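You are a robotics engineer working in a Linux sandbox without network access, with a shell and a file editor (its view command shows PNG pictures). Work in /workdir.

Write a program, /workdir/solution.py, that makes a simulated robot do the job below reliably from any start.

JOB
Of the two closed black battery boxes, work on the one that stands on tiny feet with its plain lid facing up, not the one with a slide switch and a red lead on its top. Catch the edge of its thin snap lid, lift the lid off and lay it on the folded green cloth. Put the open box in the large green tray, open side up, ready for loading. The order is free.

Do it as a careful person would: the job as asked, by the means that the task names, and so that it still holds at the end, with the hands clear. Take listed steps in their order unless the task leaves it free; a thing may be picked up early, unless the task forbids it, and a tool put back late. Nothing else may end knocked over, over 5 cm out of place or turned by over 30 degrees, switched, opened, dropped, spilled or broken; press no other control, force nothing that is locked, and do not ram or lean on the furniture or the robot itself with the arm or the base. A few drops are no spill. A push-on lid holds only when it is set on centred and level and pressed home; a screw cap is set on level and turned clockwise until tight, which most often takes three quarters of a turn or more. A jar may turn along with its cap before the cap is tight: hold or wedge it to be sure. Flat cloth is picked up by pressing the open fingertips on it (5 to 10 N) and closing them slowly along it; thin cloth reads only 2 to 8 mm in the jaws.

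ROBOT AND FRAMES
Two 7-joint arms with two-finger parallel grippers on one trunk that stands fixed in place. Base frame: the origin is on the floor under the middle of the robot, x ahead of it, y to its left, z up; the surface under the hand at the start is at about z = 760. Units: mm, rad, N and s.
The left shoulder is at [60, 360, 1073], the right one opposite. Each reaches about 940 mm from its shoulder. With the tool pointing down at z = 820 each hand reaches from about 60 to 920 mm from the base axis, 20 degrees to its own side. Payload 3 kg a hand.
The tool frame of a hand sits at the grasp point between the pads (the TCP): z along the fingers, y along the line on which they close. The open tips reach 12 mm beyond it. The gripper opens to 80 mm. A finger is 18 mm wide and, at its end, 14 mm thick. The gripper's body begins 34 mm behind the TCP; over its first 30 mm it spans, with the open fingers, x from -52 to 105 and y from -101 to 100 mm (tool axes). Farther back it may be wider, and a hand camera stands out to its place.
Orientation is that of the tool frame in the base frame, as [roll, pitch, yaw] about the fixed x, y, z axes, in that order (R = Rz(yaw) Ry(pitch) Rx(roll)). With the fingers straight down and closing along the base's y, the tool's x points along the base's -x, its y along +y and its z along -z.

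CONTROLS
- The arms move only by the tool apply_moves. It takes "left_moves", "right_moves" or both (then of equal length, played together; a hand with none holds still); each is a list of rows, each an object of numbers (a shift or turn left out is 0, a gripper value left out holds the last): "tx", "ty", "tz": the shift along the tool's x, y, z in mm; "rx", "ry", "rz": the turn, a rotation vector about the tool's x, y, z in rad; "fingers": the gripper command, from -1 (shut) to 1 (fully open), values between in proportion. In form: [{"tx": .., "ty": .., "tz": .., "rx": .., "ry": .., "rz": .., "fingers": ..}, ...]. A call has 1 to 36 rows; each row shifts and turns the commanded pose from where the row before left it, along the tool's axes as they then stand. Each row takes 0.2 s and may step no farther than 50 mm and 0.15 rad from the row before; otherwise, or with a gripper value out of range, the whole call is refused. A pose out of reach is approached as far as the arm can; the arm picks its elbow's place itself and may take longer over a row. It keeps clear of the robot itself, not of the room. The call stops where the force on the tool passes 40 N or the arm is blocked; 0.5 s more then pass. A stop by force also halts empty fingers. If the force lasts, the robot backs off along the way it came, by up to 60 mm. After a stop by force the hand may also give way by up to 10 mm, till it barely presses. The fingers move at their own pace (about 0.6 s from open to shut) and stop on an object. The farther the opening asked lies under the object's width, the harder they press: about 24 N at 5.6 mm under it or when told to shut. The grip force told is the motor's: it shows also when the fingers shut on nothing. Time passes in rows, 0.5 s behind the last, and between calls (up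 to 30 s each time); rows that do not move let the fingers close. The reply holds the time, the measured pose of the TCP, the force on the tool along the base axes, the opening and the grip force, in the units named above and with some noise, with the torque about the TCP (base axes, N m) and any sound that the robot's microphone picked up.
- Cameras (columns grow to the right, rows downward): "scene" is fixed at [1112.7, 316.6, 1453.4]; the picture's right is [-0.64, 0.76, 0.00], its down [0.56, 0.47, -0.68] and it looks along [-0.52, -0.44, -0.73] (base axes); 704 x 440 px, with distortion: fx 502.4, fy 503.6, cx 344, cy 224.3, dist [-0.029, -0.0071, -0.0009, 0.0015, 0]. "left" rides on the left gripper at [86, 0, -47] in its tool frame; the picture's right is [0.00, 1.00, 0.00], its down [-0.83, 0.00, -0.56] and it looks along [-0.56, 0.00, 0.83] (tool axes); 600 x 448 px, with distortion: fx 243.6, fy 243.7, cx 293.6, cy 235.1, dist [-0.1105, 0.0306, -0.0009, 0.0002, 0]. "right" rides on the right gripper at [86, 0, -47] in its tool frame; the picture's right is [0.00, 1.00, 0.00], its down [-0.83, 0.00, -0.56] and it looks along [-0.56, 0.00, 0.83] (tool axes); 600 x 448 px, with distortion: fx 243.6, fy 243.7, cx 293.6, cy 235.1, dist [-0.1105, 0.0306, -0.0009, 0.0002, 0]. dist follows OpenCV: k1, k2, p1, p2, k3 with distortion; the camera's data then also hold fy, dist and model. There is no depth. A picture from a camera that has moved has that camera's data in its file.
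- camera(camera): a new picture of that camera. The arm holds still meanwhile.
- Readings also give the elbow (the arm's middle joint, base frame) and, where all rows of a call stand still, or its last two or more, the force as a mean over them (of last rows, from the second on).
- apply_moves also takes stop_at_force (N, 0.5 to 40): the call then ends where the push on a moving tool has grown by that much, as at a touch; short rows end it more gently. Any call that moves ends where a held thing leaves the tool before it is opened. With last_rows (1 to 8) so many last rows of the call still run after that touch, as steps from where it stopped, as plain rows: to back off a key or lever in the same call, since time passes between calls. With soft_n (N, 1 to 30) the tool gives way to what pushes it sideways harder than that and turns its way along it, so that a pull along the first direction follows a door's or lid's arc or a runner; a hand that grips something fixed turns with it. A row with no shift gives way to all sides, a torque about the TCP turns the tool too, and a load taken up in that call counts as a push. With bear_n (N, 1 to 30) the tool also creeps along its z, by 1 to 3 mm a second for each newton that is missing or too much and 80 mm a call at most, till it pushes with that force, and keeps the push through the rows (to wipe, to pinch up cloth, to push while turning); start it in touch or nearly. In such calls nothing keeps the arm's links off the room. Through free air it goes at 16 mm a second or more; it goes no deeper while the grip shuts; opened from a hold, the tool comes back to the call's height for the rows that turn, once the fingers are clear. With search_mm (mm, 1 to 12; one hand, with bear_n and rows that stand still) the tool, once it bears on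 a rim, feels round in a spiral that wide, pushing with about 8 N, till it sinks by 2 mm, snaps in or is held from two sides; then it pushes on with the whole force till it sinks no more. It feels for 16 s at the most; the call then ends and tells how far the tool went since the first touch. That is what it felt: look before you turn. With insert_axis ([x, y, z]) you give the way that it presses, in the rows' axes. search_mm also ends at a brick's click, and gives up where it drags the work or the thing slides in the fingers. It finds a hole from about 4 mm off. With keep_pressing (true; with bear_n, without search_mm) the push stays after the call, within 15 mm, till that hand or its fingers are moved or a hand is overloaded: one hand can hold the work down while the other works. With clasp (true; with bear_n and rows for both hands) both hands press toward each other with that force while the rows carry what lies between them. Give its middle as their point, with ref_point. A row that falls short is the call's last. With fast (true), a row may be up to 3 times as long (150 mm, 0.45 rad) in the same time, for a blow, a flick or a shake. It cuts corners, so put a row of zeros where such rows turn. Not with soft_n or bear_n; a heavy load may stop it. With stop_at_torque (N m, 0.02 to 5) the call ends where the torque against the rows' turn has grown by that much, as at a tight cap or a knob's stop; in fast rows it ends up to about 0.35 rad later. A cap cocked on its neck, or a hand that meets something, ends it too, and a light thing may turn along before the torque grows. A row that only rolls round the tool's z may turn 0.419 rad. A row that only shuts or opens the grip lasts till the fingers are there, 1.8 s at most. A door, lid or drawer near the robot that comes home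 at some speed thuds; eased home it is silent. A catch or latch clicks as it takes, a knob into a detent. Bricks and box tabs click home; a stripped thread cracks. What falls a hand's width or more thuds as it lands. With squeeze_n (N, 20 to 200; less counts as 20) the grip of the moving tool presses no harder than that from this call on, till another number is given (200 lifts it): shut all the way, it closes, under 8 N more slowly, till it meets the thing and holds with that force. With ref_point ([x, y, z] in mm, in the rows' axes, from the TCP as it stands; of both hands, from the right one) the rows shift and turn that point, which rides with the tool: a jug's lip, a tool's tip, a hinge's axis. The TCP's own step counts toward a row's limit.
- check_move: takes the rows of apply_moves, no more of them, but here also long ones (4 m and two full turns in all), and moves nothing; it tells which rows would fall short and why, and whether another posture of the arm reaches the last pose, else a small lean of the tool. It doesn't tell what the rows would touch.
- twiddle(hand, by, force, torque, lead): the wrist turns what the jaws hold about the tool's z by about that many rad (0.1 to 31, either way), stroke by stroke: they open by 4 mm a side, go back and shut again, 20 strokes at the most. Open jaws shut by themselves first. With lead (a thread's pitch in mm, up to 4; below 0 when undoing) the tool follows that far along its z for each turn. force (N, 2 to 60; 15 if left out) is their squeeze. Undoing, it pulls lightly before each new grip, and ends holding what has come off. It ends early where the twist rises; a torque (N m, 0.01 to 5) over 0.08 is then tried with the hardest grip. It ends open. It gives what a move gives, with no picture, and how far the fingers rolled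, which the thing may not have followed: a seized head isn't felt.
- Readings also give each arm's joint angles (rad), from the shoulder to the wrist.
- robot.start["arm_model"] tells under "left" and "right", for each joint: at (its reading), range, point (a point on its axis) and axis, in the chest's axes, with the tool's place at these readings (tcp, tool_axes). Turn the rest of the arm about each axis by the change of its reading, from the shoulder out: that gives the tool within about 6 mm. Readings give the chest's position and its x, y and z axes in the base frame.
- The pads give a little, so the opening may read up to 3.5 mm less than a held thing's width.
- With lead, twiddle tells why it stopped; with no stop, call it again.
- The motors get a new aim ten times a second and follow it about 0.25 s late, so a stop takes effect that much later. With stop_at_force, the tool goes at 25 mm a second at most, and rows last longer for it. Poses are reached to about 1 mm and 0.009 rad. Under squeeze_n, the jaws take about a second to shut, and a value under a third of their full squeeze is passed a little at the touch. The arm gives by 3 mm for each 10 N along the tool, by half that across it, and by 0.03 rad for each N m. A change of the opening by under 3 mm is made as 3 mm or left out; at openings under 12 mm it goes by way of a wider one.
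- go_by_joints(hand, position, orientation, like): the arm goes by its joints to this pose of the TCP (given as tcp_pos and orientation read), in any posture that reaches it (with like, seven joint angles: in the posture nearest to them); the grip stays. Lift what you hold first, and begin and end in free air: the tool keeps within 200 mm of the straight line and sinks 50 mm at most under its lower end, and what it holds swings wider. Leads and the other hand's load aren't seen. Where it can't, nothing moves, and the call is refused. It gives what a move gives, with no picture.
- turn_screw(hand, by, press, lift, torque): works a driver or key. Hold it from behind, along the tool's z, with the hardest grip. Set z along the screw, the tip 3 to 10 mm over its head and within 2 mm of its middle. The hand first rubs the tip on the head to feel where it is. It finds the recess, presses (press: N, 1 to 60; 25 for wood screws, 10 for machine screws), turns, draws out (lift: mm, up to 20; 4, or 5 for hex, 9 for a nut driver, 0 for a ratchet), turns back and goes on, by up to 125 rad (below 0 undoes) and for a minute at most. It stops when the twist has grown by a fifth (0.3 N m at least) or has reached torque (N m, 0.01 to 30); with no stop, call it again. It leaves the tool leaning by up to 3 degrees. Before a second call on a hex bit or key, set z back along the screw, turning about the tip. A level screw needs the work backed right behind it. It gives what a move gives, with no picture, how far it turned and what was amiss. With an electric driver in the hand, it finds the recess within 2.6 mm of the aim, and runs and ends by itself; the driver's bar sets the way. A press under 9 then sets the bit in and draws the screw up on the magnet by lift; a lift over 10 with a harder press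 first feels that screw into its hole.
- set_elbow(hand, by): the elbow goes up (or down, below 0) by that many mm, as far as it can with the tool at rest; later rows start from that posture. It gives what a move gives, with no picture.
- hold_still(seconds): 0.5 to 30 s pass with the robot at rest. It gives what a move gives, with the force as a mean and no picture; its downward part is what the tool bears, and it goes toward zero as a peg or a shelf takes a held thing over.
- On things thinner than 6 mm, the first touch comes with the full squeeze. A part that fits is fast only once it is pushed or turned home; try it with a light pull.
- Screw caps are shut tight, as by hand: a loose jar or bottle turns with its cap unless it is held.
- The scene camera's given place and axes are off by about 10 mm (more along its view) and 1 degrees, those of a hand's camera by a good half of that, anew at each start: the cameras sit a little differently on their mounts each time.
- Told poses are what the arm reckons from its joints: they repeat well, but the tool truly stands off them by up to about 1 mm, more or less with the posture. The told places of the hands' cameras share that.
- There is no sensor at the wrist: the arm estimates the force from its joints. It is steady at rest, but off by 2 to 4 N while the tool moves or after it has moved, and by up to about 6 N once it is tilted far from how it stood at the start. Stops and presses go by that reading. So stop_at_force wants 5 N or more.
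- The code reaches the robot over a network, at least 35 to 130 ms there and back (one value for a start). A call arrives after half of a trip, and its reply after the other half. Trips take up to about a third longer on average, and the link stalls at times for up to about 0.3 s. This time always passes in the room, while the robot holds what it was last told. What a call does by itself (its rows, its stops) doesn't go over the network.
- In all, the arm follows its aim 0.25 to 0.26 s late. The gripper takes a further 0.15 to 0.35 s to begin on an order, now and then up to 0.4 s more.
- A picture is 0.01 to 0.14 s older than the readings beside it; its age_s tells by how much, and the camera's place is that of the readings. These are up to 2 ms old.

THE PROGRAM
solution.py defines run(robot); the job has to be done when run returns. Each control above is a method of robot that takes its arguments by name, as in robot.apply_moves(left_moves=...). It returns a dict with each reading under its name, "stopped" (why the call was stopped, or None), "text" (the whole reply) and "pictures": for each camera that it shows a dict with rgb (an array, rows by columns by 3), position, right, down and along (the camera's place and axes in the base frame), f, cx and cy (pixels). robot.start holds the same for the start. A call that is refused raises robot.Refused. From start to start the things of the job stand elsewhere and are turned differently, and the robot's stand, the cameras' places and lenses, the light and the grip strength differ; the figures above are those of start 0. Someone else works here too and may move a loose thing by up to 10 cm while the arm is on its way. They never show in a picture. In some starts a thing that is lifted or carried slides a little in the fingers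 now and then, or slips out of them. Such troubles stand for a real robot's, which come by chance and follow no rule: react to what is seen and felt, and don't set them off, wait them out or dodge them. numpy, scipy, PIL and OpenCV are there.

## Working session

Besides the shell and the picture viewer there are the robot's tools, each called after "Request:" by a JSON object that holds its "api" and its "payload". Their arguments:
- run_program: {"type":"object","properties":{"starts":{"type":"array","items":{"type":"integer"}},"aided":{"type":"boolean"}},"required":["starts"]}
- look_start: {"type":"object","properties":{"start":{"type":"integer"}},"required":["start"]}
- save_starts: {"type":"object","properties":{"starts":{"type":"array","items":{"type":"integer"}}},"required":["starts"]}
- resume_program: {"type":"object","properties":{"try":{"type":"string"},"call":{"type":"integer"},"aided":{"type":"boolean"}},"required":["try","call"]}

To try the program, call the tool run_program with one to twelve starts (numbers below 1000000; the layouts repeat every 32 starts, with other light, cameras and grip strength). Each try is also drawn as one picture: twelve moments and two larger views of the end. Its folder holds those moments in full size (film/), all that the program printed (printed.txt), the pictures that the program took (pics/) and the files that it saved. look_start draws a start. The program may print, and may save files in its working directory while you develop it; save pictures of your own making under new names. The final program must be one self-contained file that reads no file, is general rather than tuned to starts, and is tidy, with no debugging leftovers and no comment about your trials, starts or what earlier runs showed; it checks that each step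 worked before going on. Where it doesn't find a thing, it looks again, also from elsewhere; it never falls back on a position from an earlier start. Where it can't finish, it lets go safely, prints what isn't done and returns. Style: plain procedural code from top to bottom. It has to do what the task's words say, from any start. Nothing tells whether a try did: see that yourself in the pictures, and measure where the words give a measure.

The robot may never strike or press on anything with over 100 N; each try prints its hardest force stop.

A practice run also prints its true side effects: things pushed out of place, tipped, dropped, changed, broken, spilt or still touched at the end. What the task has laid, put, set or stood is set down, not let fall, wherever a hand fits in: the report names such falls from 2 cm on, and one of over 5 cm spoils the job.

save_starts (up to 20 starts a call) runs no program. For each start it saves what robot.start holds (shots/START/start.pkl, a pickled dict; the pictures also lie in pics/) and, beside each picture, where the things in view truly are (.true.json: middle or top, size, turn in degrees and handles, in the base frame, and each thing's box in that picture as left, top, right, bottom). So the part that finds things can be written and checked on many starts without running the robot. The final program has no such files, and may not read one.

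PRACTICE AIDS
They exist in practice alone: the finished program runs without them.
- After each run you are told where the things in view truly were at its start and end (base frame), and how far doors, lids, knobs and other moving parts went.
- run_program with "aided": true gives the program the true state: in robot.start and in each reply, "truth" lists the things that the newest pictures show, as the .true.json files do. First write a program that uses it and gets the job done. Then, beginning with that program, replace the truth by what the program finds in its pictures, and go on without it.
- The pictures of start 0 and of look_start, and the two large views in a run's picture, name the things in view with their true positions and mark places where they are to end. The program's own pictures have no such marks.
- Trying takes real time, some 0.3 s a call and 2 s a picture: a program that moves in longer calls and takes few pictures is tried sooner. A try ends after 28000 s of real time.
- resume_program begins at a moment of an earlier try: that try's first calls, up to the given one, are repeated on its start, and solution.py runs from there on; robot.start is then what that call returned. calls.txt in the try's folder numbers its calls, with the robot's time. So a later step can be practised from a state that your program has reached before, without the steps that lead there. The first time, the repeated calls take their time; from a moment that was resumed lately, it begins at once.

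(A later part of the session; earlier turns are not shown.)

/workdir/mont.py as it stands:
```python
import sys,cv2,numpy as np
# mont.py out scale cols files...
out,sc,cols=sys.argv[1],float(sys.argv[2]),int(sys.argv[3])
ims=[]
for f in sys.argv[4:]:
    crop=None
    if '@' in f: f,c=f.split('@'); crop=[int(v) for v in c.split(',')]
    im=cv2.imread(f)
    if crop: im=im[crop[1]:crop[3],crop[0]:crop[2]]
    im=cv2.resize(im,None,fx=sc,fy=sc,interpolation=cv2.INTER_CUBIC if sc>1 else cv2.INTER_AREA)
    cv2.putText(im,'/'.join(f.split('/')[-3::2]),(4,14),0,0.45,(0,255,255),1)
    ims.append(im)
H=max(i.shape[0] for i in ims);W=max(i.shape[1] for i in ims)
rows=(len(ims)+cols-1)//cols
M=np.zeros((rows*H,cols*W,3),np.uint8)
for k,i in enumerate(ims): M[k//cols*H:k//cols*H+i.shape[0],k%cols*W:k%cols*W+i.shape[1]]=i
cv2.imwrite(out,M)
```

Request:
{"api": "run_program", "payload": {"starts": [205,206,207,208,209,210,211,212,221,222,235,267]}}

```text
start 205: the program ran to its end; ended at 150 s after 91 calls; force stops 0; side effects: none; picture: runs/087_start205/film.png
truly, at the start (base frame, mm): footed battery box middle [864.0, 173.0, 770.0], turned -94.0 degrees; folded cleaning cloth middle [663.0, -333.0, 770.0], turned 63.0 degrees; kit tray top [633.0, -90.0, 763.0], turned -90.0 degrees; kit tray middle [633.0, -90.0, 775.0], turned -90.0 degrees; red jumper pin middle [702.0, 327.0, 763.0], turned 162.0 degrees; purple nine volt battery middle [747.0, 266.0, 769.0], turned -89.0 degrees; alkaline battery middle [748.0, 289.0, 768.0], turned 3.0 degrees; alkaline battery middle [748.0, 303.0, 768.0], turned 3.0 degrees; red battery lead middle [765.0, 202.0, 771.0]; red jumper wire middle [715.0, 362.0, 762.0]; black battery lead middle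 [767.0, 204.0, 770.0]; barrel plug middle [750.0, 153.0, 766.0], turned 107.0 degrees; red jumper wire middle [729.0, 364.0, 762.0]; black jumper wire middle [720.0, 403.0, 762.0]; flat battery box lid middle [789.0, 227.0, 762.0], turned 86.0 degrees; flat battery box middle [789.0, 227.0, 771.0], turned 86.0 degrees
truly, at the end (base frame, mm): footed battery box middle [633.0, -40.0, 771.0], turned -178.0 degrees; folded cleaning cloth middle [663.0, -333.0, 770.0], turned 63.0 degrees; kit tray top [633.0, -90.0, 763.0], turned -90.0 degrees; propeller middle [558.0, -516.0, 804.0], turned to 0.0 degrees (shut 0.0, open 360.0); motor module middle [550.0, -510.0, 780.0], turned -90.0 degrees; lamp module middle [650.0, -510.0, 775.0], turned -90.0 degrees; alkaline battery middle [748.0, 303.0, 768.0], turned 3.0 degrees; alkaline battery middle [748.0, 289.0, 768.0], turned 3.0 degrees; purple nine volt battery middle [747.0, 266.0, 769.0], turned -89.0 degrees; footed battery box lid middle [655.0, -329.0, 781.0], turned -178.0 degrees; voltmeter module middle [750.0, -510.0, 771.0], turned -90.0 degrees; red battery lead middle [765.0, 202.0, 771.0]; black battery lead middle [767.0, 204.0, 770.0]; microphone board middle [797.0, 300.0, 766.0], turned -90.0 degrees; barrel plug middle [750.0, 153.0, 766.0], turned 107.0 degrees; flat battery box middle [789.0, 227.0, 771.0], turned 86.0 degrees
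truly, parts that move: red button cap slides from 0 (shut) to 0 (open) mm: -0 at the start, -0 to -0 on the way, -0 at the end; green button cap slides from 0 (shut) to 0 (open) mm: -0 at the start, -0 to -0 on the way, -0 at the end; blue button cap slides from 0 (shut) to 0 (open) mm: -0 at the start, -0 to -0 on the way, -0 at the end; white button cap slides from 0 (shut) to 0 (open) mm: -0 at the start, -0 to -0 on the way, -0 at the end; propeller turns from 0 (shut) to 360 (open) degrees: 0 at the start, 0 to 0 on the way, 0 at the end; yellow button cap slides from 0 (shut) to 0 (open) mm: -0 at the start, -0 to -0 on the way, -0 at the end; flat battery box switch slides from -3 (shut) to 0 (open) mm: -0 at the start, -0 to -0 on the way, -0 at the end
Done: the lid lies on the cloth
Done: the open box stands in the tray

start 206: the program ran to its end; ended at 187 s after 115 calls; force stops 0; side effects: none; picture: runs/087_start206/film.png
truly, at the start (base frame, mm): footed battery box middle [814.0, 123.0, 770.0], turned -94.0 degrees; folded cleaning cloth middle [657.0, -409.0, 770.0], turned -64.0 degrees; kit tray top [616.0, -150.0, 763.0], turned -81.0 degrees; kit tray middle [616.0, -150.0, 775.0], turned -81.0 degrees; red jumper wire middle [665.0, 312.0, 762.0]; purple nine volt battery middle [697.0, 216.0, 769.0], turned -89.0 degrees; alkaline battery middle [698.0, 253.0, 768.0], turned 3.0 degrees; alkaline battery middle [698.0, 239.0, 768.0], turned 3.0 degrees; red jumper wire middle [679.0, 314.0, 762.0]; black jumper wire middle [670.0, 353.0, 762.0]; propeller middle [508.0, -566.0, 804.0], turned to 0.0 degrees (shut 0.0, open 360.0); orange jumper wire middle [686.0, 354.0, 762.0]; green jumper wire middle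 [692.0, 358.0, 762.0]; red battery lead middle [715.0, 152.0, 771.0]; white jumper wire middle [698.0, 353.0, 762.0]; black battery lead middle [717.0, 154.0, 770.0]
truly, at the end (base frame, mm): footed battery box middle [612.0, -97.0, 771.0], turned -171.0 degrees; folded cleaning cloth middle [657.0, -409.0, 770.0], turned -64.0 degrees; kit tray top [617.0, -150.0, 763.0], turned -81.0 degrees; propeller middle [508.0, -566.0, 804.0], turned to 0.0 degrees (shut 0.0, open 360.0); motor module middle [500.0, -560.0, 780.0], turned -90.0 degrees; lamp module middle [600.0, -560.0, 775.0], turned -90.0 degrees; footed battery box lid middle [658.0, -406.0, 781.0], turned -171.0 degrees; alkaline battery middle [698.0, 253.0, 768.0], turned 3.0 degrees; alkaline battery middle [698.0, 239.0, 768.0], turned 3.0 degrees; purple nine volt battery middle [697.0, 216.0, 769.0], turned -89.0 degrees; voltmeter module middle [700.0, -560.0, 771.0], turned -90.0 degrees; microphone board middle [747.0, 251.0, 766.0], turned -90.0 degrees; line sensor middle [782.0, 318.0, 765.0], turned -83.0 degrees; red battery lead middle [715.0, 152.0, 771.0]; black battery lead middle [717.0, 154.0, 770.0]; digit display middle [776.0, 234.0, 767.0], turned -89.0 degrees
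truly, parts that move: propeller turns from 0 (shut) to 360 (open) degrees: 0 at the start, 0 to 0 on the way, 0 at the end; red button cap slides from 0 (shut) to 0 (open) mm: -0 at the start, -0 to -0 on the way, -0 at the end; green button cap slides from 0 (shut) to 0 (open) mm: -0 at the start, -0 to -0 on the way, -0 at the end; blue button cap slides from 0 (shut) to 0 (open) mm: -0 at the start, -0 to -0 on the way, -0 at the end; white button cap slides from 0 (shut) to 0 (open) mm: -0 at the start, -0 to -0 on the way, -0 at the end; yellow button cap slides from 0 (shut) to 0 (open) mm: -0 at the start, -0 to -0 on the way, -0 at the end; flat battery box switch slides from -3 (shut) to 0 (open) mm: -0 at the start, -0 to -0 on the way, -0 at the end
Done: the lid lies on the cloth
Done: the open box stands in the tray

start 207: the program ran to its end; ended at 215 s after 136 calls; force stops 0; side effects: none; picture: runs/087_start207/film.png
truly, at the start (base frame, mm): footed battery box middle [864.0, 173.0, 770.0], turned -94.0 degrees; folded cleaning cloth middle [631.0, -341.0, 770.0], turned 1.0 degrees; kit tray top [648.0, -85.0, 762.0], turned 154.0 degrees; purple nine volt battery middle [747.0, 266.0, 769.0], turned -89.0 degrees; alkaline battery middle [748.0, 289.0, 768.0], turned 3.0 degrees; alkaline battery middle [748.0, 303.0, 768.0], turned 3.0 degrees; red jumper wire middle [715.0, 362.0, 762.0]; red battery lead middle [765.0, 202.0, 771.0]; black battery lead middle [767.0, 204.0, 770.0]; barrel plug middle [750.0, 153.0, 766.0], turned 123.0 degrees; red jumper wire middle [729.0, 364.0, 762.0]; black jumper wire middle [720.0, 403.0, 762.0]; flat battery box middle [789.0, 227.0, 771.0], turned 86.0 degrees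; nine volt holder middle [784.0, 175.0, 771.0], turned -99.0 degrees; orange jumper wire middle [736.0, 404.0, 762.0]; microphone board middle [797.0, 300.0, 766.0], turned -90.0 degrees
truly, at the end (base frame, mm): footed battery box middle [604.0, -57.0, 771.0], turned -132.0 degrees; folded cleaning cloth middle [631.0, -341.0, 770.0], turned 1.0 degrees; kit tray top [652.0, -86.0, 762.0], turned 154.0 degrees; propeller middle [558.0, -516.0, 804.0], turned to 0.0 degrees (shut 0.0, open 360.0); motor module middle [550.0, -510.0, 780.0], turned -90.0 degrees; lamp module middle [650.0, -510.0, 775.0], turned -90.0 degrees; red jumper pin middle [702.0, 327.0, 763.0], turned 162.0 degrees; red jumper wire middle [715.0, 362.0, 762.0]; footed battery box lid middle [630.0, -336.0, 781.0], turned -132.0 degrees; red jumper wire middle [729.0, 364.0, 762.0]; black jumper wire middle [720.0, 403.0, 762.0]; alkaline battery middle [748.0, 303.0, 768.0], turned 3.0 degrees; alkaline battery middle [748.0, 289.0, 768.0], turned 3.0 degrees; purple nine volt battery middle [747.0, 266.0, 769.0], turned -89.0 degrees; orange jumper wire middle [736.0, 404.0, 762.0]; green jumper wire middle [742.0, 408.0, 762.0]
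truly, parts that move: red button cap slides from 0 (shut) to 0 (open) mm: -0 at the start, -0 to -0 on the way, -0 at the end; green button cap slides from 0 (shut) to 0 (open) mm: -0 at the start, -0 to -0 on the way, -0 at the end; propeller turns from 0 (shut) to 360 (open) degrees: 0 at the start, 0 to 0 on the way, 0 at the end; yellow button cap slides from 0 (shut) to 0 (open) mm: -0 at the start, -0 to -0 on the way, -0 at the end; flat battery box switch slides from -3 (shut) to 0 (open) mm: -0 at the start, -0 to -0 on the way, -0 at the end; blue button cap slides from 0 (shut) to 0 (open) mm: -0 at the start, -0 to -0 on the way, -0 at the end; white button cap slides from 0 (shut) to 0 (open) mm: -0 at the start, -0 to -0 on the way, -0 at the end
Done: the lid lies on the cloth
Done: the open box stands in the tray

start 208: the program ran to its end; ended at 185 s after 115 calls; force stops 0; side effects: none; picture: runs/087_start208/film.png
truly, at the start (base frame, mm): footed battery box middle [814.0, 123.0, 770.0], turned -94.0 degrees; folded cleaning cloth middle [666.0, -308.0, 770.0], turned 16.0 degrees; kit tray top [655.0, -101.0, 763.0], turned 179.0 degrees; purple nine volt battery middle [697.0, 216.0, 769.0], turned -89.0 degrees; alkaline battery middle [698.0, 239.0, 768.0], turned 3.0 degrees; alkaline battery middle [698.0, 253.0, 768.0], turned 3.0 degrees; red jumper wire middle [665.0, 312.0, 762.0]; black jumper pin middle [680.0, 310.0, 763.0], turned -73.0 degrees; red jumper wire middle [679.0, 314.0, 762.0]; orange jumper pin middle [687.0, 306.0, 763.0], turned -91.0 degrees; red battery lead middle [715.0, 152.0, 771.0]; black battery lead middle [717.0, 154.0, 770.0]; green jumper pin middle [692.0, 312.0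, 763.0], turned -82.0 degrees; white jumper pin middle [698.0, 306.0, 763.0], turned -79.0 degrees; yellow jumper pin middle [709.0, 295.0, 763.0], turned -73.0 degrees; blue jumper pin middle [701.0, 312.0, 763.0], turned -77.0 degrees
truly, at the end (base frame, mm): footed battery box middle [608.0, -98.0, 771.0], turned -104.0 degrees; folded cleaning cloth middle [666.0, -308.0, 770.0], turned 16.0 degrees; kit tray top [655.0, -101.0, 763.0], turned 179.0 degrees; propeller middle [508.0, -566.0, 804.0], turned to 0.0 degrees (shut 0.0, open 360.0); motor module middle [500.0, -560.0, 780.0], turned -90.0 degrees; lamp module middle [600.0, -560.0, 775.0], turned -90.0 degrees; red jumper pin middle [650.0, 372.0, 763.0], turned 106.0 degrees; red jumper wire middle [665.0, 312.0, 762.0]; red jumper pin middle [652.0, 277.0, 763.0], turned 162.0 degrees; black jumper wire middle [670.0, 353.0, 762.0]; black jumper pin middle [663.0, 397.0, 763.0], turned 99.0 degrees; black jumper pin middle [680.0, 310.0, 763.0], turned -73.0 degrees; red jumper wire middle [679.0, 314.0, 762.0]; red jumper pin middle [676.0, 378.0, 763.0], turned 97.0 degrees; red jumper pin middle [666.0, 251.0, 763.0], turned -80.0 degrees; orange jumper pin middle [687.0, 306.0, 763.0], turned -91.0 degrees
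truly, parts that move: red button cap slides from 0 (shut) to 0 (open) mm: -0 at the start, -0 to -0 on the way, -0 at the end; green button cap slides from 0 (shut) to 0 (open) mm: -0 at the start, -0 to -0 on the way, -0 at the end; blue button cap slides from 0 (shut) to 0 (open) mm: -0 at the start, -0 to -0 on the way, -0 at the end; propeller turns from 0 (shut) to 360 (open) degrees: 0 at the start, 0 to 0 on the way, 0 at the end; yellow button cap slides from 0 (shut) to 0 (open) mm: -0 at the start, -0 to -0 on the way, -0 at the end; flat battery box switch slides from -3 (shut) to 0 (open) mm: -0 at the start, -0 to -0 on the way, -0 at the end; gas sensor trimmer turns from -120 (shut) to 120 (open) degrees: -0 at the start, -0 to -0 on the way, -0 at the end; white button cap slides from 0 (shut) to 0 (open) mm: -0 at the start, -0 to -0 on the way, -0 at the end
Done: the lid lies on the cloth
Done: the open box stands in the tray

start 209: the program ran to its end; ended at 207 s after 133 calls; force stops 0; side effects: none; picture: runs/087_start209/film.png
truly, at the start (base frame, mm): footed battery box middle [814.0, 123.0, 770.0], turned -94.0 degrees; folded cleaning cloth middle [645.0, -388.0, 770.0], turned 121.0 degrees; kit tray top [654.0, -141.0, 762.0], turned 24.0 degrees; purple nine volt battery middle [697.0, 216.0, 769.0], turned -89.0 degrees; alkaline battery middle [698.0, 239.0, 768.0], turned 3.0 degrees; alkaline battery middle [698.0, 253.0, 768.0], turned 3.0 degrees; red battery lead middle [715.0, 152.0, 771.0]; black battery lead middle [717.0, 154.0, 770.0]; barrel plug middle [700.0, 103.0, 766.0], turned 123.0 degrees; red jumper wire middle [665.0, 312.0, 762.0]; red jumper wire middle [679.0, 314.0,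 762.0]; flat battery box middle [739.0, 177.0, 771.0], turned 86.0 degrees; nine volt holder middle [734.0, 125.0, 771.0], turned -99.0 degrees; flat box plug middle [729.0, 94.0, 763.0], turned -121.0 degrees; kit tray middle [654.0, -141.0, 774.0], turned 24.0 degrees; microphone board middle [747.0, 251.0, 766.0], turned -90.0 degrees
truly, at the end (base frame, mm): footed battery box middle [608.0, -160.0, 771.0], turned -89.0 degrees; folded cleaning cloth middle [645.0, -388.0, 770.0], turned 121.0 degrees; kit tray top [654.0, -141.0, 762.0], turned 24.0 degrees; propeller middle [508.0, -566.0, 804.0], turned to 0.0 degrees (shut 0.0, open 360.0); motor module middle [500.0, -560.0, 780.0], turned -90.0 degrees; lamp module middle [600.0, -560.0, 775.0], turned -90.0 degrees; red jumper pin middle [666.0, 251.0, 763.0], turned -80.0 degrees; footed battery box lid middle [636.0, -386.0, 781.0], turned -89.0 degrees; alkaline battery middle [698.0, 253.0, 768.0], turned 3.0 degrees; alkaline battery middle [698.0, 239.0, 768.0], turned 3.0 degrees; purple nine volt battery middle [697.0, 216.0, 769.0], turned -89.0 degrees; voltmeter module middle [700.0, -560.0, 771.0], turned -90.0 degrees; red battery lead middle [715.0, 152.0, 771.0]; black battery lead middle [717.0, 154.0, 770.0]; flat battery box lid middle [739.0, 177.0, 762.0], turned 86.0 degrees; gas sensor middle [770.0, 202.0, 769.0], turned -92.0 degrees
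truly, parts that move: red button cap slides from 0 (shut) to 0 (open) mm: -0 at the start, -0 to -0 on the way, -0 at the end; propeller turns from 0 (shut) to 360 (open) degrees: 0 at the start, 0 to 0 on the way, 0 at the end; yellow button cap slides from 0 (shut) to 0 (open) mm: -0 at the start, -0 to -0 on the way, -0 at the end; flat battery box switch slides from -3 (shut) to 0 (open) mm: -0 at the start, -0 to -0 on the way, -0 at the end; green button cap slides from 0 (shut) to 0 (open) mm: -0 at the start, -0 to -0 on the way, -0 at the end; blue button cap slides from 0 (shut) to 0 (open) mm: -0 at the start, -0 to -0 on the way, -0 at the end; white button cap slides from 0 (shut) to 0 (open) mm: -0 at the start, -0 to -0 on the way, -0 at the end
Done: the lid lies on the cloth
Done: the open box stands in the tray

start 210: the program ran to its end; ended at 165 s after 102 calls; force stops 0; side effects: none; picture: runs/087_start210/film.png
truly, at the start (base frame, mm): footed battery box middle [764.0, 173.0, 770.0], turned -94.0 degrees; folded cleaning cloth middle [583.0, -340.0, 770.0], turned 46.0 degrees; kit tray top [595.0, -110.0, 762.0], turned 166.0 degrees; kit tray middle [595.0, -110.0, 774.0], turned 166.0 degrees; red button cap middle [773.0, -223.0, 773.0], slid to -0.0 (shut 0.0, open 0.0); green button cap middle [781.0, -243.0, 773.0], slid to -0.0 (shut 0.0, open 0.0); blue button cap middle [803.0, -228.0, 773.0], slid to -0.0 (shut 0.0, open 0.0); buttons tray middle [790.0, -250.0, 767.0], turned -90.0 degrees; white button cap middle [798.0, -275.0, 773.0], slid to -0.0 (shut 0.0, open 0.0); push button middle [803.0, -228.0, 765.0], turned -115.0 degrees; push button middle [798.0, -275.0, 765.0], turned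 -20.0 degrees; red battery lead middle [665.0, 202.0, 771.0]; purple nine volt battery middle [647.0, 266.0, 769.0], turned -89.0 degrees; black battery lead middle [667.0, 204.0, 770.0]; barrel plug middle [650.0, 153.0, 766.0], turned 123.0 degrees; alkaline battery middle [648.0, 289.0, 768.0], turned 3.0 degrees
truly, at the end (base frame, mm): footed battery box middle [551.0, -96.0, 771.0], turned -126.0 degrees; folded cleaning cloth middle [583.0, -340.0, 770.0], turned 46.0 degrees; kit tray top [595.0, -111.0, 762.0], turned 166.0 degrees; propeller middle [458.0, -516.0, 804.0], turned to 0.0 degrees (shut 0.0, open 360.0); motor module middle [450.0, -510.0, 780.0], turned -90.0 degrees; lamp module middle [550.0, -510.0, 775.0], turned -90.0 degrees; red jumper pin middle [602.0, 327.0, 763.0], turned 162.0 degrees; red jumper pin middle [616.0, 301.0, 763.0], turned -80.0 degrees; red jumper wire middle [615.0, 362.0, 762.0]; red jumper wire middle [629.0, 364.0, 762.0]; alkaline battery middle [648.0, 303.0, 768.0], turned 3.0 degrees; alkaline battery middle [648.0, 289.0, 768.0], turned 3.0 degrees; purple nine volt battery middle [647.0, 266.0, 769.0], turned -89.0 degrees; voltmeter module middle [650.0, -510.0, 771.0], turned -90.0 degrees; microphone board middle [697.0, 301.0, 766.0], turned -90.0 degrees; footed battery box lid middle [577.0, -332.0, 781.0], turned -122.0 degrees
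truly, parts that move: red button cap slides from 0 (shut) to 0 (open) mm: -0 at the start, -0 to -0 on the way, -0 at the end; green button cap slides from 0 (shut) to 0 (open) mm: -0 at the start, -0 to -0 on the way, -0 at the end; blue button cap slides from 0 (shut) to 0 (open) mm: -0 at the start, -0 to -0 on the way, -0 at the end; white button cap slides from 0 (shut) to 0 (open) mm: -0 at the start, -0 to -0 on the way, -0 at the end; propeller turns from 0 (shut) to 360 (open) degrees: 0 at the start, 0 to 0 on the way, 0 at the end; yellow button cap slides from 0 (shut) to 0 (open) mm: -0 at the start, -0 to -0 on the way, -0 at the end; flat battery box switch slides from -3 (shut) to 0 (open) mm: -0 at the start, -0 to -0 on the way, -0 at the end; gas sensor trimmer turns from -120 (shut) to 120 (open) degrees: -0 at the start, -0 to -0 on the way, -0 at the end
Done: the lid lies on the cloth
Done: the open box stands in the tray

start 211: the program ran to its end; ended at 188 s after 106 calls; force stops 0; side effects: none; picture: runs/087_start211/film.png
truly, at the start (base frame, mm): footed battery box middle [764.0, 173.0, 770.0], turned -94.0 degrees; folded cleaning cloth middle [601.0, -326.0, 770.0], turned -61.0 degrees; kit tray top [575.0, -88.0, 763.0], turned 93.0 degrees; kit tray middle [575.0, -88.0, 775.0], turned 93.0 degrees; alkaline battery middle [648.0, 303.0, 768.0], turned 3.0 degrees; alkaline battery middle [648.0, 289.0, 768.0], turned 3.0 degrees; purple nine volt battery middle [647.0, 266.0, 769.0], turned -89.0 degrees; red jumper wire middle [615.0, 362.0, 762.0]; red jumper wire middle [629.0, 364.0, 762.0]; black jumper wire middle [620.0, 403.0, 762.0]; orange jumper wire middle [636.0, 404.0, 762.0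]; white jumper wire middle [648.0, 403.0, 762.0]; green jumper wire middle [642.0, 408.0, 762.0]; microphone board middle [697.0, 301.0, 766.0], turned -90.0 degrees; yellow jumper wire middle [661.0, 398.0, 762.0]; blue jumper wire middle [655.0, 408.0, 762.0]
truly, at the end (base frame, mm): footed battery box middle [571.0, -33.0, 772.0], turned 178.0 degrees; folded cleaning cloth middle [601.0, -326.0, 770.0], turned -61.0 degrees; kit tray top [576.0, -88.0, 763.0], turned 93.0 degrees; propeller middle [458.0, -516.0, 804.0], turned to 0.0 degrees (shut 0.0, open 360.0); motor module middle [450.0, -510.0, 780.0], turned -90.0 degrees; lamp module middle [550.0, -510.0, 775.0], turned -90.0 degrees; red jumper wire middle [629.0, 364.0, 762.0]; alkaline battery middle [648.0, 303.0, 768.0], turned 3.0 degrees; alkaline battery middle [648.0, 289.0, 768.0], turned 3.0 degrees; purple nine volt battery middle [647.0, 266.0, 769.0], turned -89.0 degrees; voltmeter module middle [650.0, -510.0, 771.0], turned -90.0 degrees; microphone board middle [697.0, 301.0, 766.0], turned -90.0 degrees; red battery lead middle [665.0, 202.0, 771.0]; black battery lead middle [667.0, 204.0, 770.0]; digit display middle [727.0, 301.0, 767.0], turned -93.0 degrees; flat battery box middle [689.0, 227.0, 771.0], turned 86.0 degrees
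truly, parts that move: red button cap slides from 0 (shut) to 0 (open) mm: -0 at the start, -0 to -0 on the way, -0 at the end; green button cap slides from 0 (shut) to 0 (open) mm: -0 at the start, -0 to -0 on the way, -0 at the end; blue button cap slides from 0 (shut) to 0 (open) mm: -0 at the start, -0 to -0 on the way, -0 at the end; white button cap slides from 0 (shut) to 0 (open) mm: -0 at the start, -0 to -0 on the way, -0 at the end; propeller turns from 0 (shut) to 360 (open) degrees: 0 at the start, 0 to 0 on the way, 0 at the end; yellow button cap slides from 0 (shut) to 0 (open) mm: -0 at the start, -0 to -0 on the way, -0 at the end; flat battery box switch slides from -3 (shut) to 0 (open) mm: -0 at the start, -0 to -0 on the way, -0 at the end
Done: the lid lies on the cloth
Done: the open box stands in the tray

start 212: the program ran to its end; ended at 142 s after 92 calls; force stops 0; side effects: none; picture: runs/087_start212/film.png
truly, at the start (base frame, mm): footed battery box middle [864.0, 73.0, 770.0], turned -94.0 degrees; folded cleaning cloth middle [638.0, -422.0, 770.0], turned -83.0 degrees; kit tray top [699.0, -209.0, 762.0], turned -171.0 degrees; alkaline battery middle [748.0, 203.0, 768.0], turned 3.0 degrees; alkaline battery middle [748.0, 189.0, 768.0], turned 3.0 degrees; purple nine volt battery middle [747.0, 166.0, 769.0], turned -89.0 degrees; red jumper wire middle [715.0, 262.0, 762.0]; red jumper wire middle [729.0, 264.0, 762.0]; black jumper wire middle [720.0, 303.0, 762.0]; orange jumper wire middle [736.0, 304.0, 762.0]; red battery lead middle [765.0, 102.0, 771.0]; black battery lead middle [767.0, 104.0, 770.0]; green jumper wire middle [742.0, 308.0, 762.0]; white jumper wire middle [748.0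, 303.0, 762.0]; microphone board middle [797.0, 200.0, 766.0], turned -90.0 degrees; red jumper pin middle [726.0, 328.0, 763.0], turned 97.0 degrees
truly, at the end (base frame, mm): footed battery box middle [651.0, -209.0, 771.0], turned -95.0 degrees; folded cleaning cloth middle [638.0, -422.0, 770.0], turned -83.0 degrees; kit tray top [699.0, -209.0, 762.0], turned -171.0 degrees; propeller middle [558.0, -616.0, 804.0], turned to 0.0 degrees (shut 0.0, open 360.0); motor module middle [550.0, -610.0, 780.0], turned -90.0 degrees; footed battery box lid middle [636.0, -417.0, 781.0], turned -94.0 degrees; lamp module middle [650.0, -610.0, 775.0], turned -90.0 degrees; black jumper wire middle [720.0, 303.0, 762.0]; red jumper pin middle [726.0, 328.0, 763.0], turned 97.0 degrees; red jumper wire middle [715.0, 262.0, 762.0]; orange jumper pin middle [734.0, 351.0, 763.0], turned 94.0 degrees; orange jumper wire middle [736.0, 304.0, 762.0]; red jumper wire middle [729.0, 264.0, 762.0]; green jumper wire middle [742.0, 308.0, 762.0]; green jumper pin middle [747.0, 354.0, 763.0], turned 81.0 degrees; white jumper wire middle [748.0, 303.0, 762.0]
truly, parts that move: propeller turns from 0 (shut) to 360 (open) degrees: 0 at the start, 0 to 0 on the way, 0 at the end; yellow button cap slides from 0 (shut) to 0 (open) mm: -0 at the start, -0 to -0 on the way, -0 at the end; flat battery box switch slides from -3 (shut) to 0 (open) mm: -0 at the start, -0 to -0 on the way, -0 at the end; red button cap slides from 0 (shut) to 0 (open) mm: -0 at the start, -0 to -0 on the way, -0 at the end; green button cap slides from 0 (shut) to 0 (open) mm: -0 at the start, -0 to -0 on the way, -0 at the end; blue button cap slides from 0 (shut) to 0 (open) mm: -0 at the start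, -0 to -0 on the way, -0 at the end; white button cap slides from 0 (shut) to 0 (open) mm: -0 at the start, -0 to -0 on the way, -0 at the end
Done: the lid lies on the cloth
Done: the open box stands in the tray

start 221: the program ran to its end; ended at 160 s after 99 calls; force stops 0; side effects: none; picture: runs/087_start221/film.png
truly, at the start (base frame, mm): footed battery box middle [814.0, 73.0, 770.0], turned -94.0 degrees; folded cleaning cloth middle [651.0, -453.0, 770.0], turned -93.0 degrees; kit tray top [607.0, -196.0, 763.0], turned 94.0 degrees; kit tray middle [607.0, -196.0, 775.0], turned 94.0 degrees; purple nine volt battery middle [697.0, 166.0, 769.0], turned -89.0 degrees; alkaline battery middle [698.0, 189.0, 768.0], turned 3.0 degrees; alkaline battery middle [698.0, 203.0, 768.0], turned 3.0 degrees; red jumper wire middle [665.0, 262.0, 762.0]; red battery lead middle [715.0, 102.0, 771.0]; black battery lead middle [717.0, 104.0, 770.0]; red jumper wire middle [679.0, 264.0, 762.0]; flat battery box middle [739.0, 128.0, 771.0], turned 86.0 degrees; black jumper wire middle [670.0, 303.0, 762.0]; barrel plug middle [700.0, 53.0, 766.0], turned 110.0 degrees; microphone board middle [747.0, 201.0, 766.0], turned -90.0 degrees; orange jumper wire middle [686.0, 304.0, 762.0]
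truly, at the end (base frame, mm): footed battery box middle [605.0, -149.0, 771.0], turned -180.0 degrees; folded cleaning cloth middle [651.0, -453.0, 770.0], turned -93.0 degrees; kit tray top [607.0, -196.0, 763.0], turned 94.0 degrees; propeller middle [508.0, -616.0, 804.0], turned to 0.0 degrees (shut 0.0, open 360.0); motor module middle [500.0, -610.0, 780.0], turned -90.0 degrees; footed battery box lid middle [647.0, -454.0, 781.0], turned 180.0 degrees; lamp module middle [600.0, -610.0, 775.0], turned -90.0 degrees; alkaline battery middle [698.0, 203.0, 768.0], turned 3.0 degrees; alkaline battery middle [698.0, 189.0, 768.0], turned 3.0 degrees; red probe lead middle [699.0, 479.0, 766.0]; voltmeter module middle [700.0, -610.0, 771.0], turned -90.0 degrees; purple nine volt battery middle [697.0, 166.0, 769.0], turned -89.0 degrees; microphone board middle [747.0, 201.0, 766.0], turned -90.0 degrees; line sensor middle [782.0, 268.0, 765.0], turned -83.0 degrees; red probe middle [782.0, 448.0, 765.0], turned -90.0 degrees; black probe lead middle [699.0, 540.0, 766.0]
truly, parts that move: red button cap slides from 0 (shut) to 0 (open) mm: -0 at the start, -0 to -0 on the way, -0 at the end; propeller turns from 0 (shut) to 360 (open) degrees: 0 at the start, 0 to 0 on the way, 0 at the end; yellow button cap slides from 0 (shut) to 0 (open) mm: -0 at the start, -0 to -0 on the way, -0 at the end; flat battery box switch slides from -3 (shut) to 0 (open) mm: -0 at the start, -0 to -0 on the way, -0 at the end; green button cap slides from 0 (shut) to 0 (open) mm: -0 at the start, -0 to -0 on the way, -0 at the end; blue button cap slides from 0 (shut) to 0 (open) mm: -0 at the start, -0 to -0 on the way, -0 at the end; white button cap slides from 0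 (shut) to 0 (open) mm: -0 at the start, -0 to -0 on the way, -0 at the end
Done: the lid lies on the cloth
Done: the open box stands in the tray

start 222: the program ran to its end; ended at 155 s after 98 calls; force stops 0; side effects: none; picture: runs/087_start222/film.png
truly, at the start (base frame, mm): footed battery box middle [864.0, 73.0, 770.0], turned -94.0 degrees; folded cleaning cloth middle [660.0, -418.0, 770.0], turned -86.0 degrees; kit tray top [633.0, -190.0, 763.0], turned -90.0 degrees; kit tray middle [633.0, -190.0, 775.0], turned -90.0 degrees; red jumper pin middle [702.0, 227.0, 763.0], turned 162.0 degrees; red jumper pin middle [716.0, 201.0, 763.0], turned -80.0 degrees; red jumper wire middle [715.0, 262.0, 762.0]; alkaline battery middle [748.0, 203.0, 768.0], turned 3.0 degrees; alkaline battery middle [748.0, 189.0, 768.0], turned 3.0 degrees; red jumper wire middle [729.0, 264.0, 762.0]; purple nine volt battery middle [747.0, 166.0, 769.0], turned -89.0 degrees; black jumper wire middle [720.0, 303.0, 762.0]; orange jumper wire middle [736.0, 304.0, 762.0]; green jumper wire middle [742.0, 308.0, 762.0]; white jumper wire middle [748.0, 303.0, 762.0]; blue jumper wire middle [755.0, 308.0, 762.0]
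truly, at the end (base frame, mm): footed battery box middle [631.0, -141.0, 771.0], turned -178.0 degrees; folded cleaning cloth middle [660.0, -418.0, 770.0], turned -86.0 degrees; kit tray top [633.0, -190.0, 763.0], turned -90.0 degrees; propeller middle [558.0, -616.0, 804.0], turned to 0.0 degrees (shut 0.0, open 360.0); motor module middle [550.0, -610.0, 780.0], turned -90.0 degrees; footed battery box lid middle [658.0, -416.0, 781.0], turned -177.0 degrees; lamp module middle [650.0, -610.0, 775.0], turned -90.0 degrees; red jumper pin middle [702.0, 227.0, 763.0], turned 162.0 degrees; red jumper pin middle [716.0, 201.0, 763.0], turned -80.0 degrees; alkaline battery middle [748.0, 203.0, 768.0], turned 3.0 degrees; alkaline battery middle [748.0, 189.0, 768.0], turned 3.0 degrees; purple nine volt battery middle [747.0, 166.0, 769.0], turned -89.0 degrees; voltmeter module middle [750.0, -610.0, 771.0], turned -90.0 degrees; microphone board middle [797.0, 200.0, 766.0], turned -90.0 degrees; footed box plug middle [631.0, -218.0, 765.0], turned -120.0 degrees; red battery lead middle [765.0, 102.0, 771.0]
truly, parts that move: propeller turns from 0 (shut) to 360 (open) degrees: 0 at the start, 0 to 0 on the way, 0 at the end; yellow button cap slides from 0 (shut) to 0 (open) mm: -0 at the start, -0 to -0 on the way, -0 at the end; flat battery box switch slides from -3 (shut) to 0 (open) mm: -0 at the start, -0 to -0 on the way, -0 at the end; red button cap slides from 0 (shut) to 0 (open) mm: -0 at the start, -0 to -0 on the way, -0 at the end; green button cap slides from 0 (shut) to 0 (open) mm: -0 at the start, -0 to -0 on the way, -0 at the end; blue button cap slides from 0 (shut) to 0 (open) mm: -0 at the start, -0 to -0 on the way, -0 at the end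; white button cap slides from 0 (shut) to 0 (open) mm: -0 at the start, -0 to -0 on the way, -0 at the end
Done: the lid lies on the cloth
Done: the open box stands in the tray

start 235: the program ran to its end; ended at 148 s after 89 calls; force stops 0; side effects: none; picture: runs/087_start235/film.png
truly, at the start (base frame, mm): footed battery box middle [864.0, 123.0, 770.0], turned -94.0 degrees; folded cleaning cloth middle [695.0, -375.0, 770.0], turned -60.0 degrees; kit tray top [667.0, -133.0, 762.0], turned -36.0 degrees; kit tray middle [667.0, -133.0, 774.0], turned -36.0 degrees; purple nine volt battery middle [747.0, 216.0, 769.0], turned -89.0 degrees; alkaline battery middle [748.0, 239.0, 768.0], turned 3.0 degrees; alkaline battery middle [748.0, 253.0, 768.0], turned 3.0 degrees; red jumper wire middle [715.0, 312.0, 762.0]; red battery lead middle [765.0, 152.0, 771.0]; black battery lead middle [767.0, 154.0, 770.0]; red jumper wire middle [729.0, 314.0, 762.0]; barrel plug middle [750.0, 103.0, 766.0], turned 123.0 degrees; black jumper wire middle [720.0, 353.0, 762.0]; flat battery box lid middle [789.0, 177.0, 762.0], turned 86.0 degrees; flat battery box middle [789.0, 177.0, 771.0], turned 86.0 degrees; orange jumper wire middle [736.0, 354.0, 762.0]
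truly, at the end (base frame, mm): footed battery box middle [630.0, -104.0, 771.0], turned -141.0 degrees; folded cleaning cloth middle [695.0, -375.0, 770.0], turned -60.0 degrees; kit tray top [667.0, -134.0, 762.0], turned -36.0 degrees; propeller middle [558.0, -566.0, 804.0], turned to 0.0 degrees (shut 0.0, open 360.0); motor module middle [550.0, -560.0, 780.0], turned -90.0 degrees; lamp module middle [650.0, -560.0, 775.0], turned -90.0 degrees; red jumper wire middle [715.0, 312.0, 762.0]; black jumper wire middle [720.0, 353.0, 762.0]; red jumper wire middle [729.0, 314.0, 762.0]; orange jumper wire middle [736.0, 354.0, 762.0]; green jumper wire middle [742.0, 358.0, 762.0]; white jumper wire middle [748.0, 353.0, 762.0]; alkaline battery middle [748.0, 253.0, 768.0], turned 3.0 degrees; footed battery box lid middle [697.0, -371.0, 781.0], turned -142.0 degrees; alkaline battery middle [748.0, 239.0, 768.0], turned 3.0 degrees; yellow jumper wire middle [761.0, 348.0, 762.0]
truly, parts that move: red button cap slides from 0 (shut) to 0 (open) mm: -0 at the start, -0 to -0 on the way, -0 at the end; green button cap slides from 0 (shut) to 0 (open) mm: -0 at the start, -0 to -0 on the way, -0 at the end; blue button cap slides from 0 (shut) to 0 (open) mm: -0 at the start, -0 to -0 on the way, -0 at the end; propeller turns from 0 (shut) to 360 (open) degrees: 0 at the start, 0 to 0 on the way, 0 at the end; yellow button cap slides from 0 (shut) to 0 (open) mm: -0 at the start, -0 to -0 on the way, -0 at the end; flat battery box switch slides from -3 (shut) to 0 (open) mm: -0 at the start, -0 to -0 on the way, -0 at the end; white button cap slides from 0 (shut) to 0 (open) mm: -0 at the start, -0 to -0 on the way, -0 at the end
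Done: the lid lies on the cloth
Done: the open box stands in the tray

start 267: the program ran to its end; ended at 252 s after 158 calls; force stops 0; side effects: none; picture: runs/087_start267/film.png
truly, at the start (base frame, mm): footed battery box middle [864.0, 123.0, 770.0], turned -94.0 degrees; folded cleaning cloth middle [695.0, -375.0, 770.0], turned -60.0 degrees; kit tray top [667.0, -133.0, 762.0], turned -36.0 degrees; red jumper wire middle [715.0, 312.0, 762.0]; purple nine volt battery middle [747.0, 216.0, 769.0], turned -89.0 degrees; alkaline battery middle [748.0, 253.0, 768.0], turned 3.0 degrees; alkaline battery middle [748.0, 239.0, 768.0], turned 3.0 degrees; red jumper wire middle [729.0, 314.0, 762.0]; black jumper wire middle [720.0, 353.0, 762.0]; orange jumper wire middle [736.0, 354.0, 762.0]; green jumper wire middle [742.0, 358.0, 762.0]; red battery lead middle [765.0, 152.0, 771.0]; black battery lead middle [767.0, 154.0, 770.0]; white jumper wire middle [748.0, 354.0, 762.0]; blue jumper wire middle [755.0, 358.0, 762.0]; yellow jumper wire middle [761.0, 349.0, 762.0]
truly, at the end (base frame, mm): footed battery box middle [630.0, -100.0, 772.0], turned -141.0 degrees; folded cleaning cloth middle [695.0, -375.0, 770.0], turned -60.0 degrees; kit tray top [667.0, -133.0, 762.0], turned -36.0 degrees; propeller middle [558.0, -566.0, 804.0], turned to 0.0 degrees (shut 0.0, open 360.0); motor module middle [550.0, -560.0, 780.0], turned -90.0 degrees; lamp module middle [650.0, -560.0, 775.0], turned -90.0 degrees; alkaline battery middle [748.0, 253.0, 768.0], turned 3.0 degrees; footed battery box lid middle [686.0, -359.0, 781.0], turned -142.0 degrees; alkaline battery middle [748.0, 239.0, 768.0], turned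 3.0 degrees; purple nine volt battery middle [747.0, 216.0, 769.0], turned -89.0 degrees; voltmeter module middle [750.0, -560.0, 771.0], turned -90.0 degrees; microphone board middle [797.0, 251.0, 766.0], turned -90.0 degrees; red battery lead middle [765.0, 152.0, 771.0]; black battery lead middle [767.0, 154.0, 770.0]; line sensor middle [832.0, 318.0, 765.0], turned -83.0 degrees; digit display middle [827.0, 251.0, 767.0], turned -93.0 degrees
truly, parts that move: red button cap slides from 0 (shut) to 0 (open) mm: -0 at the start, -0 to -0 on the way, -0 at the end; green button cap slides from 0 (shut) to 0 (open) mm: -0 at the start, -0 to -0 on the way, -0 at the end; blue button cap slides from 0 (shut) to 0 (open) mm: -0 at the start, -0 to -0 on the way, -0 at the end; propeller turns from 0 (shut) to 360 (open) degrees: 0 at the start, 0 to 0 on the way, 0 at the end; yellow button cap slides from 0 (shut) to 0 (open) mm: -0 at the start, -0 to -0 on the way, -0 at the end; flat battery box switch slides from -3 (shut) to 0 (open) mm: -0 at the start, -0 to -0 on the way, -0 at the end; gas sensor trimmer turns from -120 (shut) to 120 (open) degrees: -0 at the start, -0 to -0 on the way, -0 at the end; microphone board trimmer turns from -120 (shut) to 120 (open) degrees: -0 at the start, -0 to -0 on the way, -0 at the end
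Done: the lid lies on the cloth
Done: the open box stands in the tray
```

```bash
cd /workdir; S="205 206 207 208 209 210 211 212 221 222 235 267"; python3 mont.py mend.png 0.6 4 $(for s in $S; do ls runs/087_start$s/pics/*_right.png | tail -6 | head -1; done); python3 mont.py mx.png 0.36 8 $(for s in $S; do ls runs/087_start$s/pics/*_right.png | tail -2 | head -1; done) $(for s in 181 182 183 184 185 186 187 188 189 190 191 192; do ls runs/085_start$s/pics/*_right.png | tail -2 | head -1; done); for d in runs/087_start*; do echo "${d:5} L=$(ls $d/pics/*_left.png | wc -l) R=$(ls $d/pics/*_right.png | wc -l) calls=$(wc -l < $d/calls.txt)"; done
```

```text
087_start205 L=13 R=18 calls=91
087_start206 L=13 R=24 calls=115
087_start207 L=13 R=24 calls=136
087_start208 L=22 R=19 calls=115
087_start209 L=25 R=18 calls=133
087_start210 L=13 R=18 calls=102
087_start211 L=13 R=22 calls=106
087_start212 L=13 R=18 calls=92
087_start221 L=13 R=18 calls=99
087_start222 L=13 R=18 calls=98
087_start235 L=13 R=18 calls=89
087_start267 L=17 R=36 calls=158
```

View /workdir/mend.png

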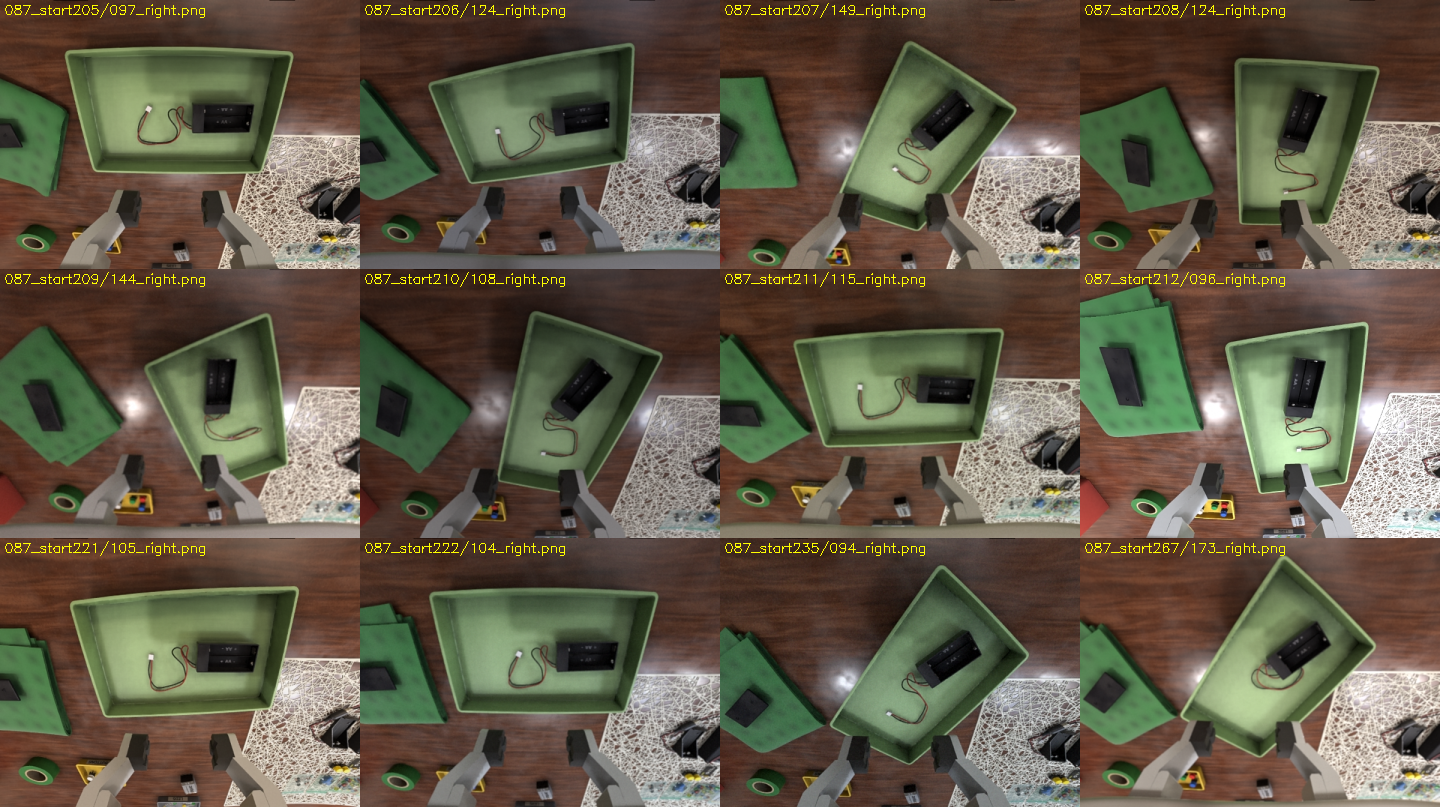

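View /workdir/mx.png

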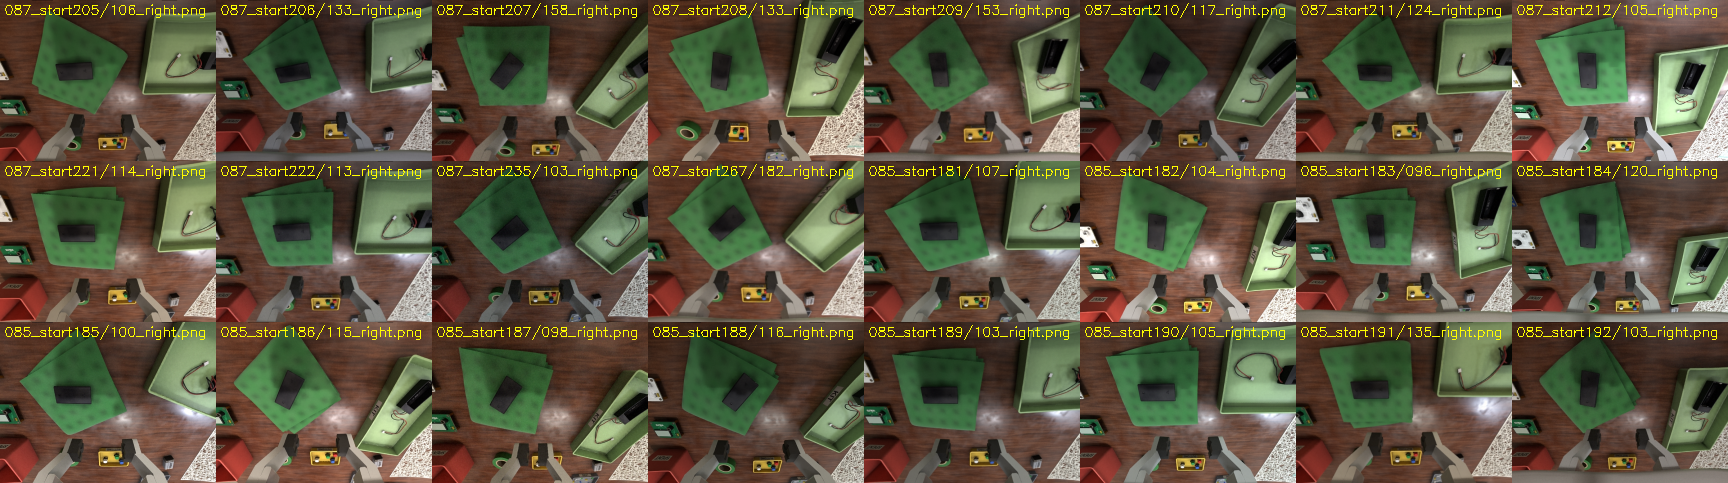

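```bash
cd /workdir && python3 mont.py mx.png 0.36 8 $(ls runs/087_start206/pics/*_right.png | tail -n +9 | head -8) $(ls runs/087_start207/pics/*_right.png | tail -n +9 | head -8) $(ls runs/087_start211/pics/*_right.png | tail -n +7 | head -8) $(ls runs/087_start267/pics/*_right.png | tail -n +6 | head -24); python3 mont.py mend.png 0.36 8 $(ls runs/087_start208/pics/*_left.png | tail -n +7 | head -16) $(ls runs/087_start209/pics/*_left.png | tail -n +9 | head -16) $(ls runs/087_start267/pics/*_left.png | tail -n +10 | head -8) $(ls runs/087_start206/pics/*_left.png | tail -n +6 | head -8)
```

```text
(no output)
```

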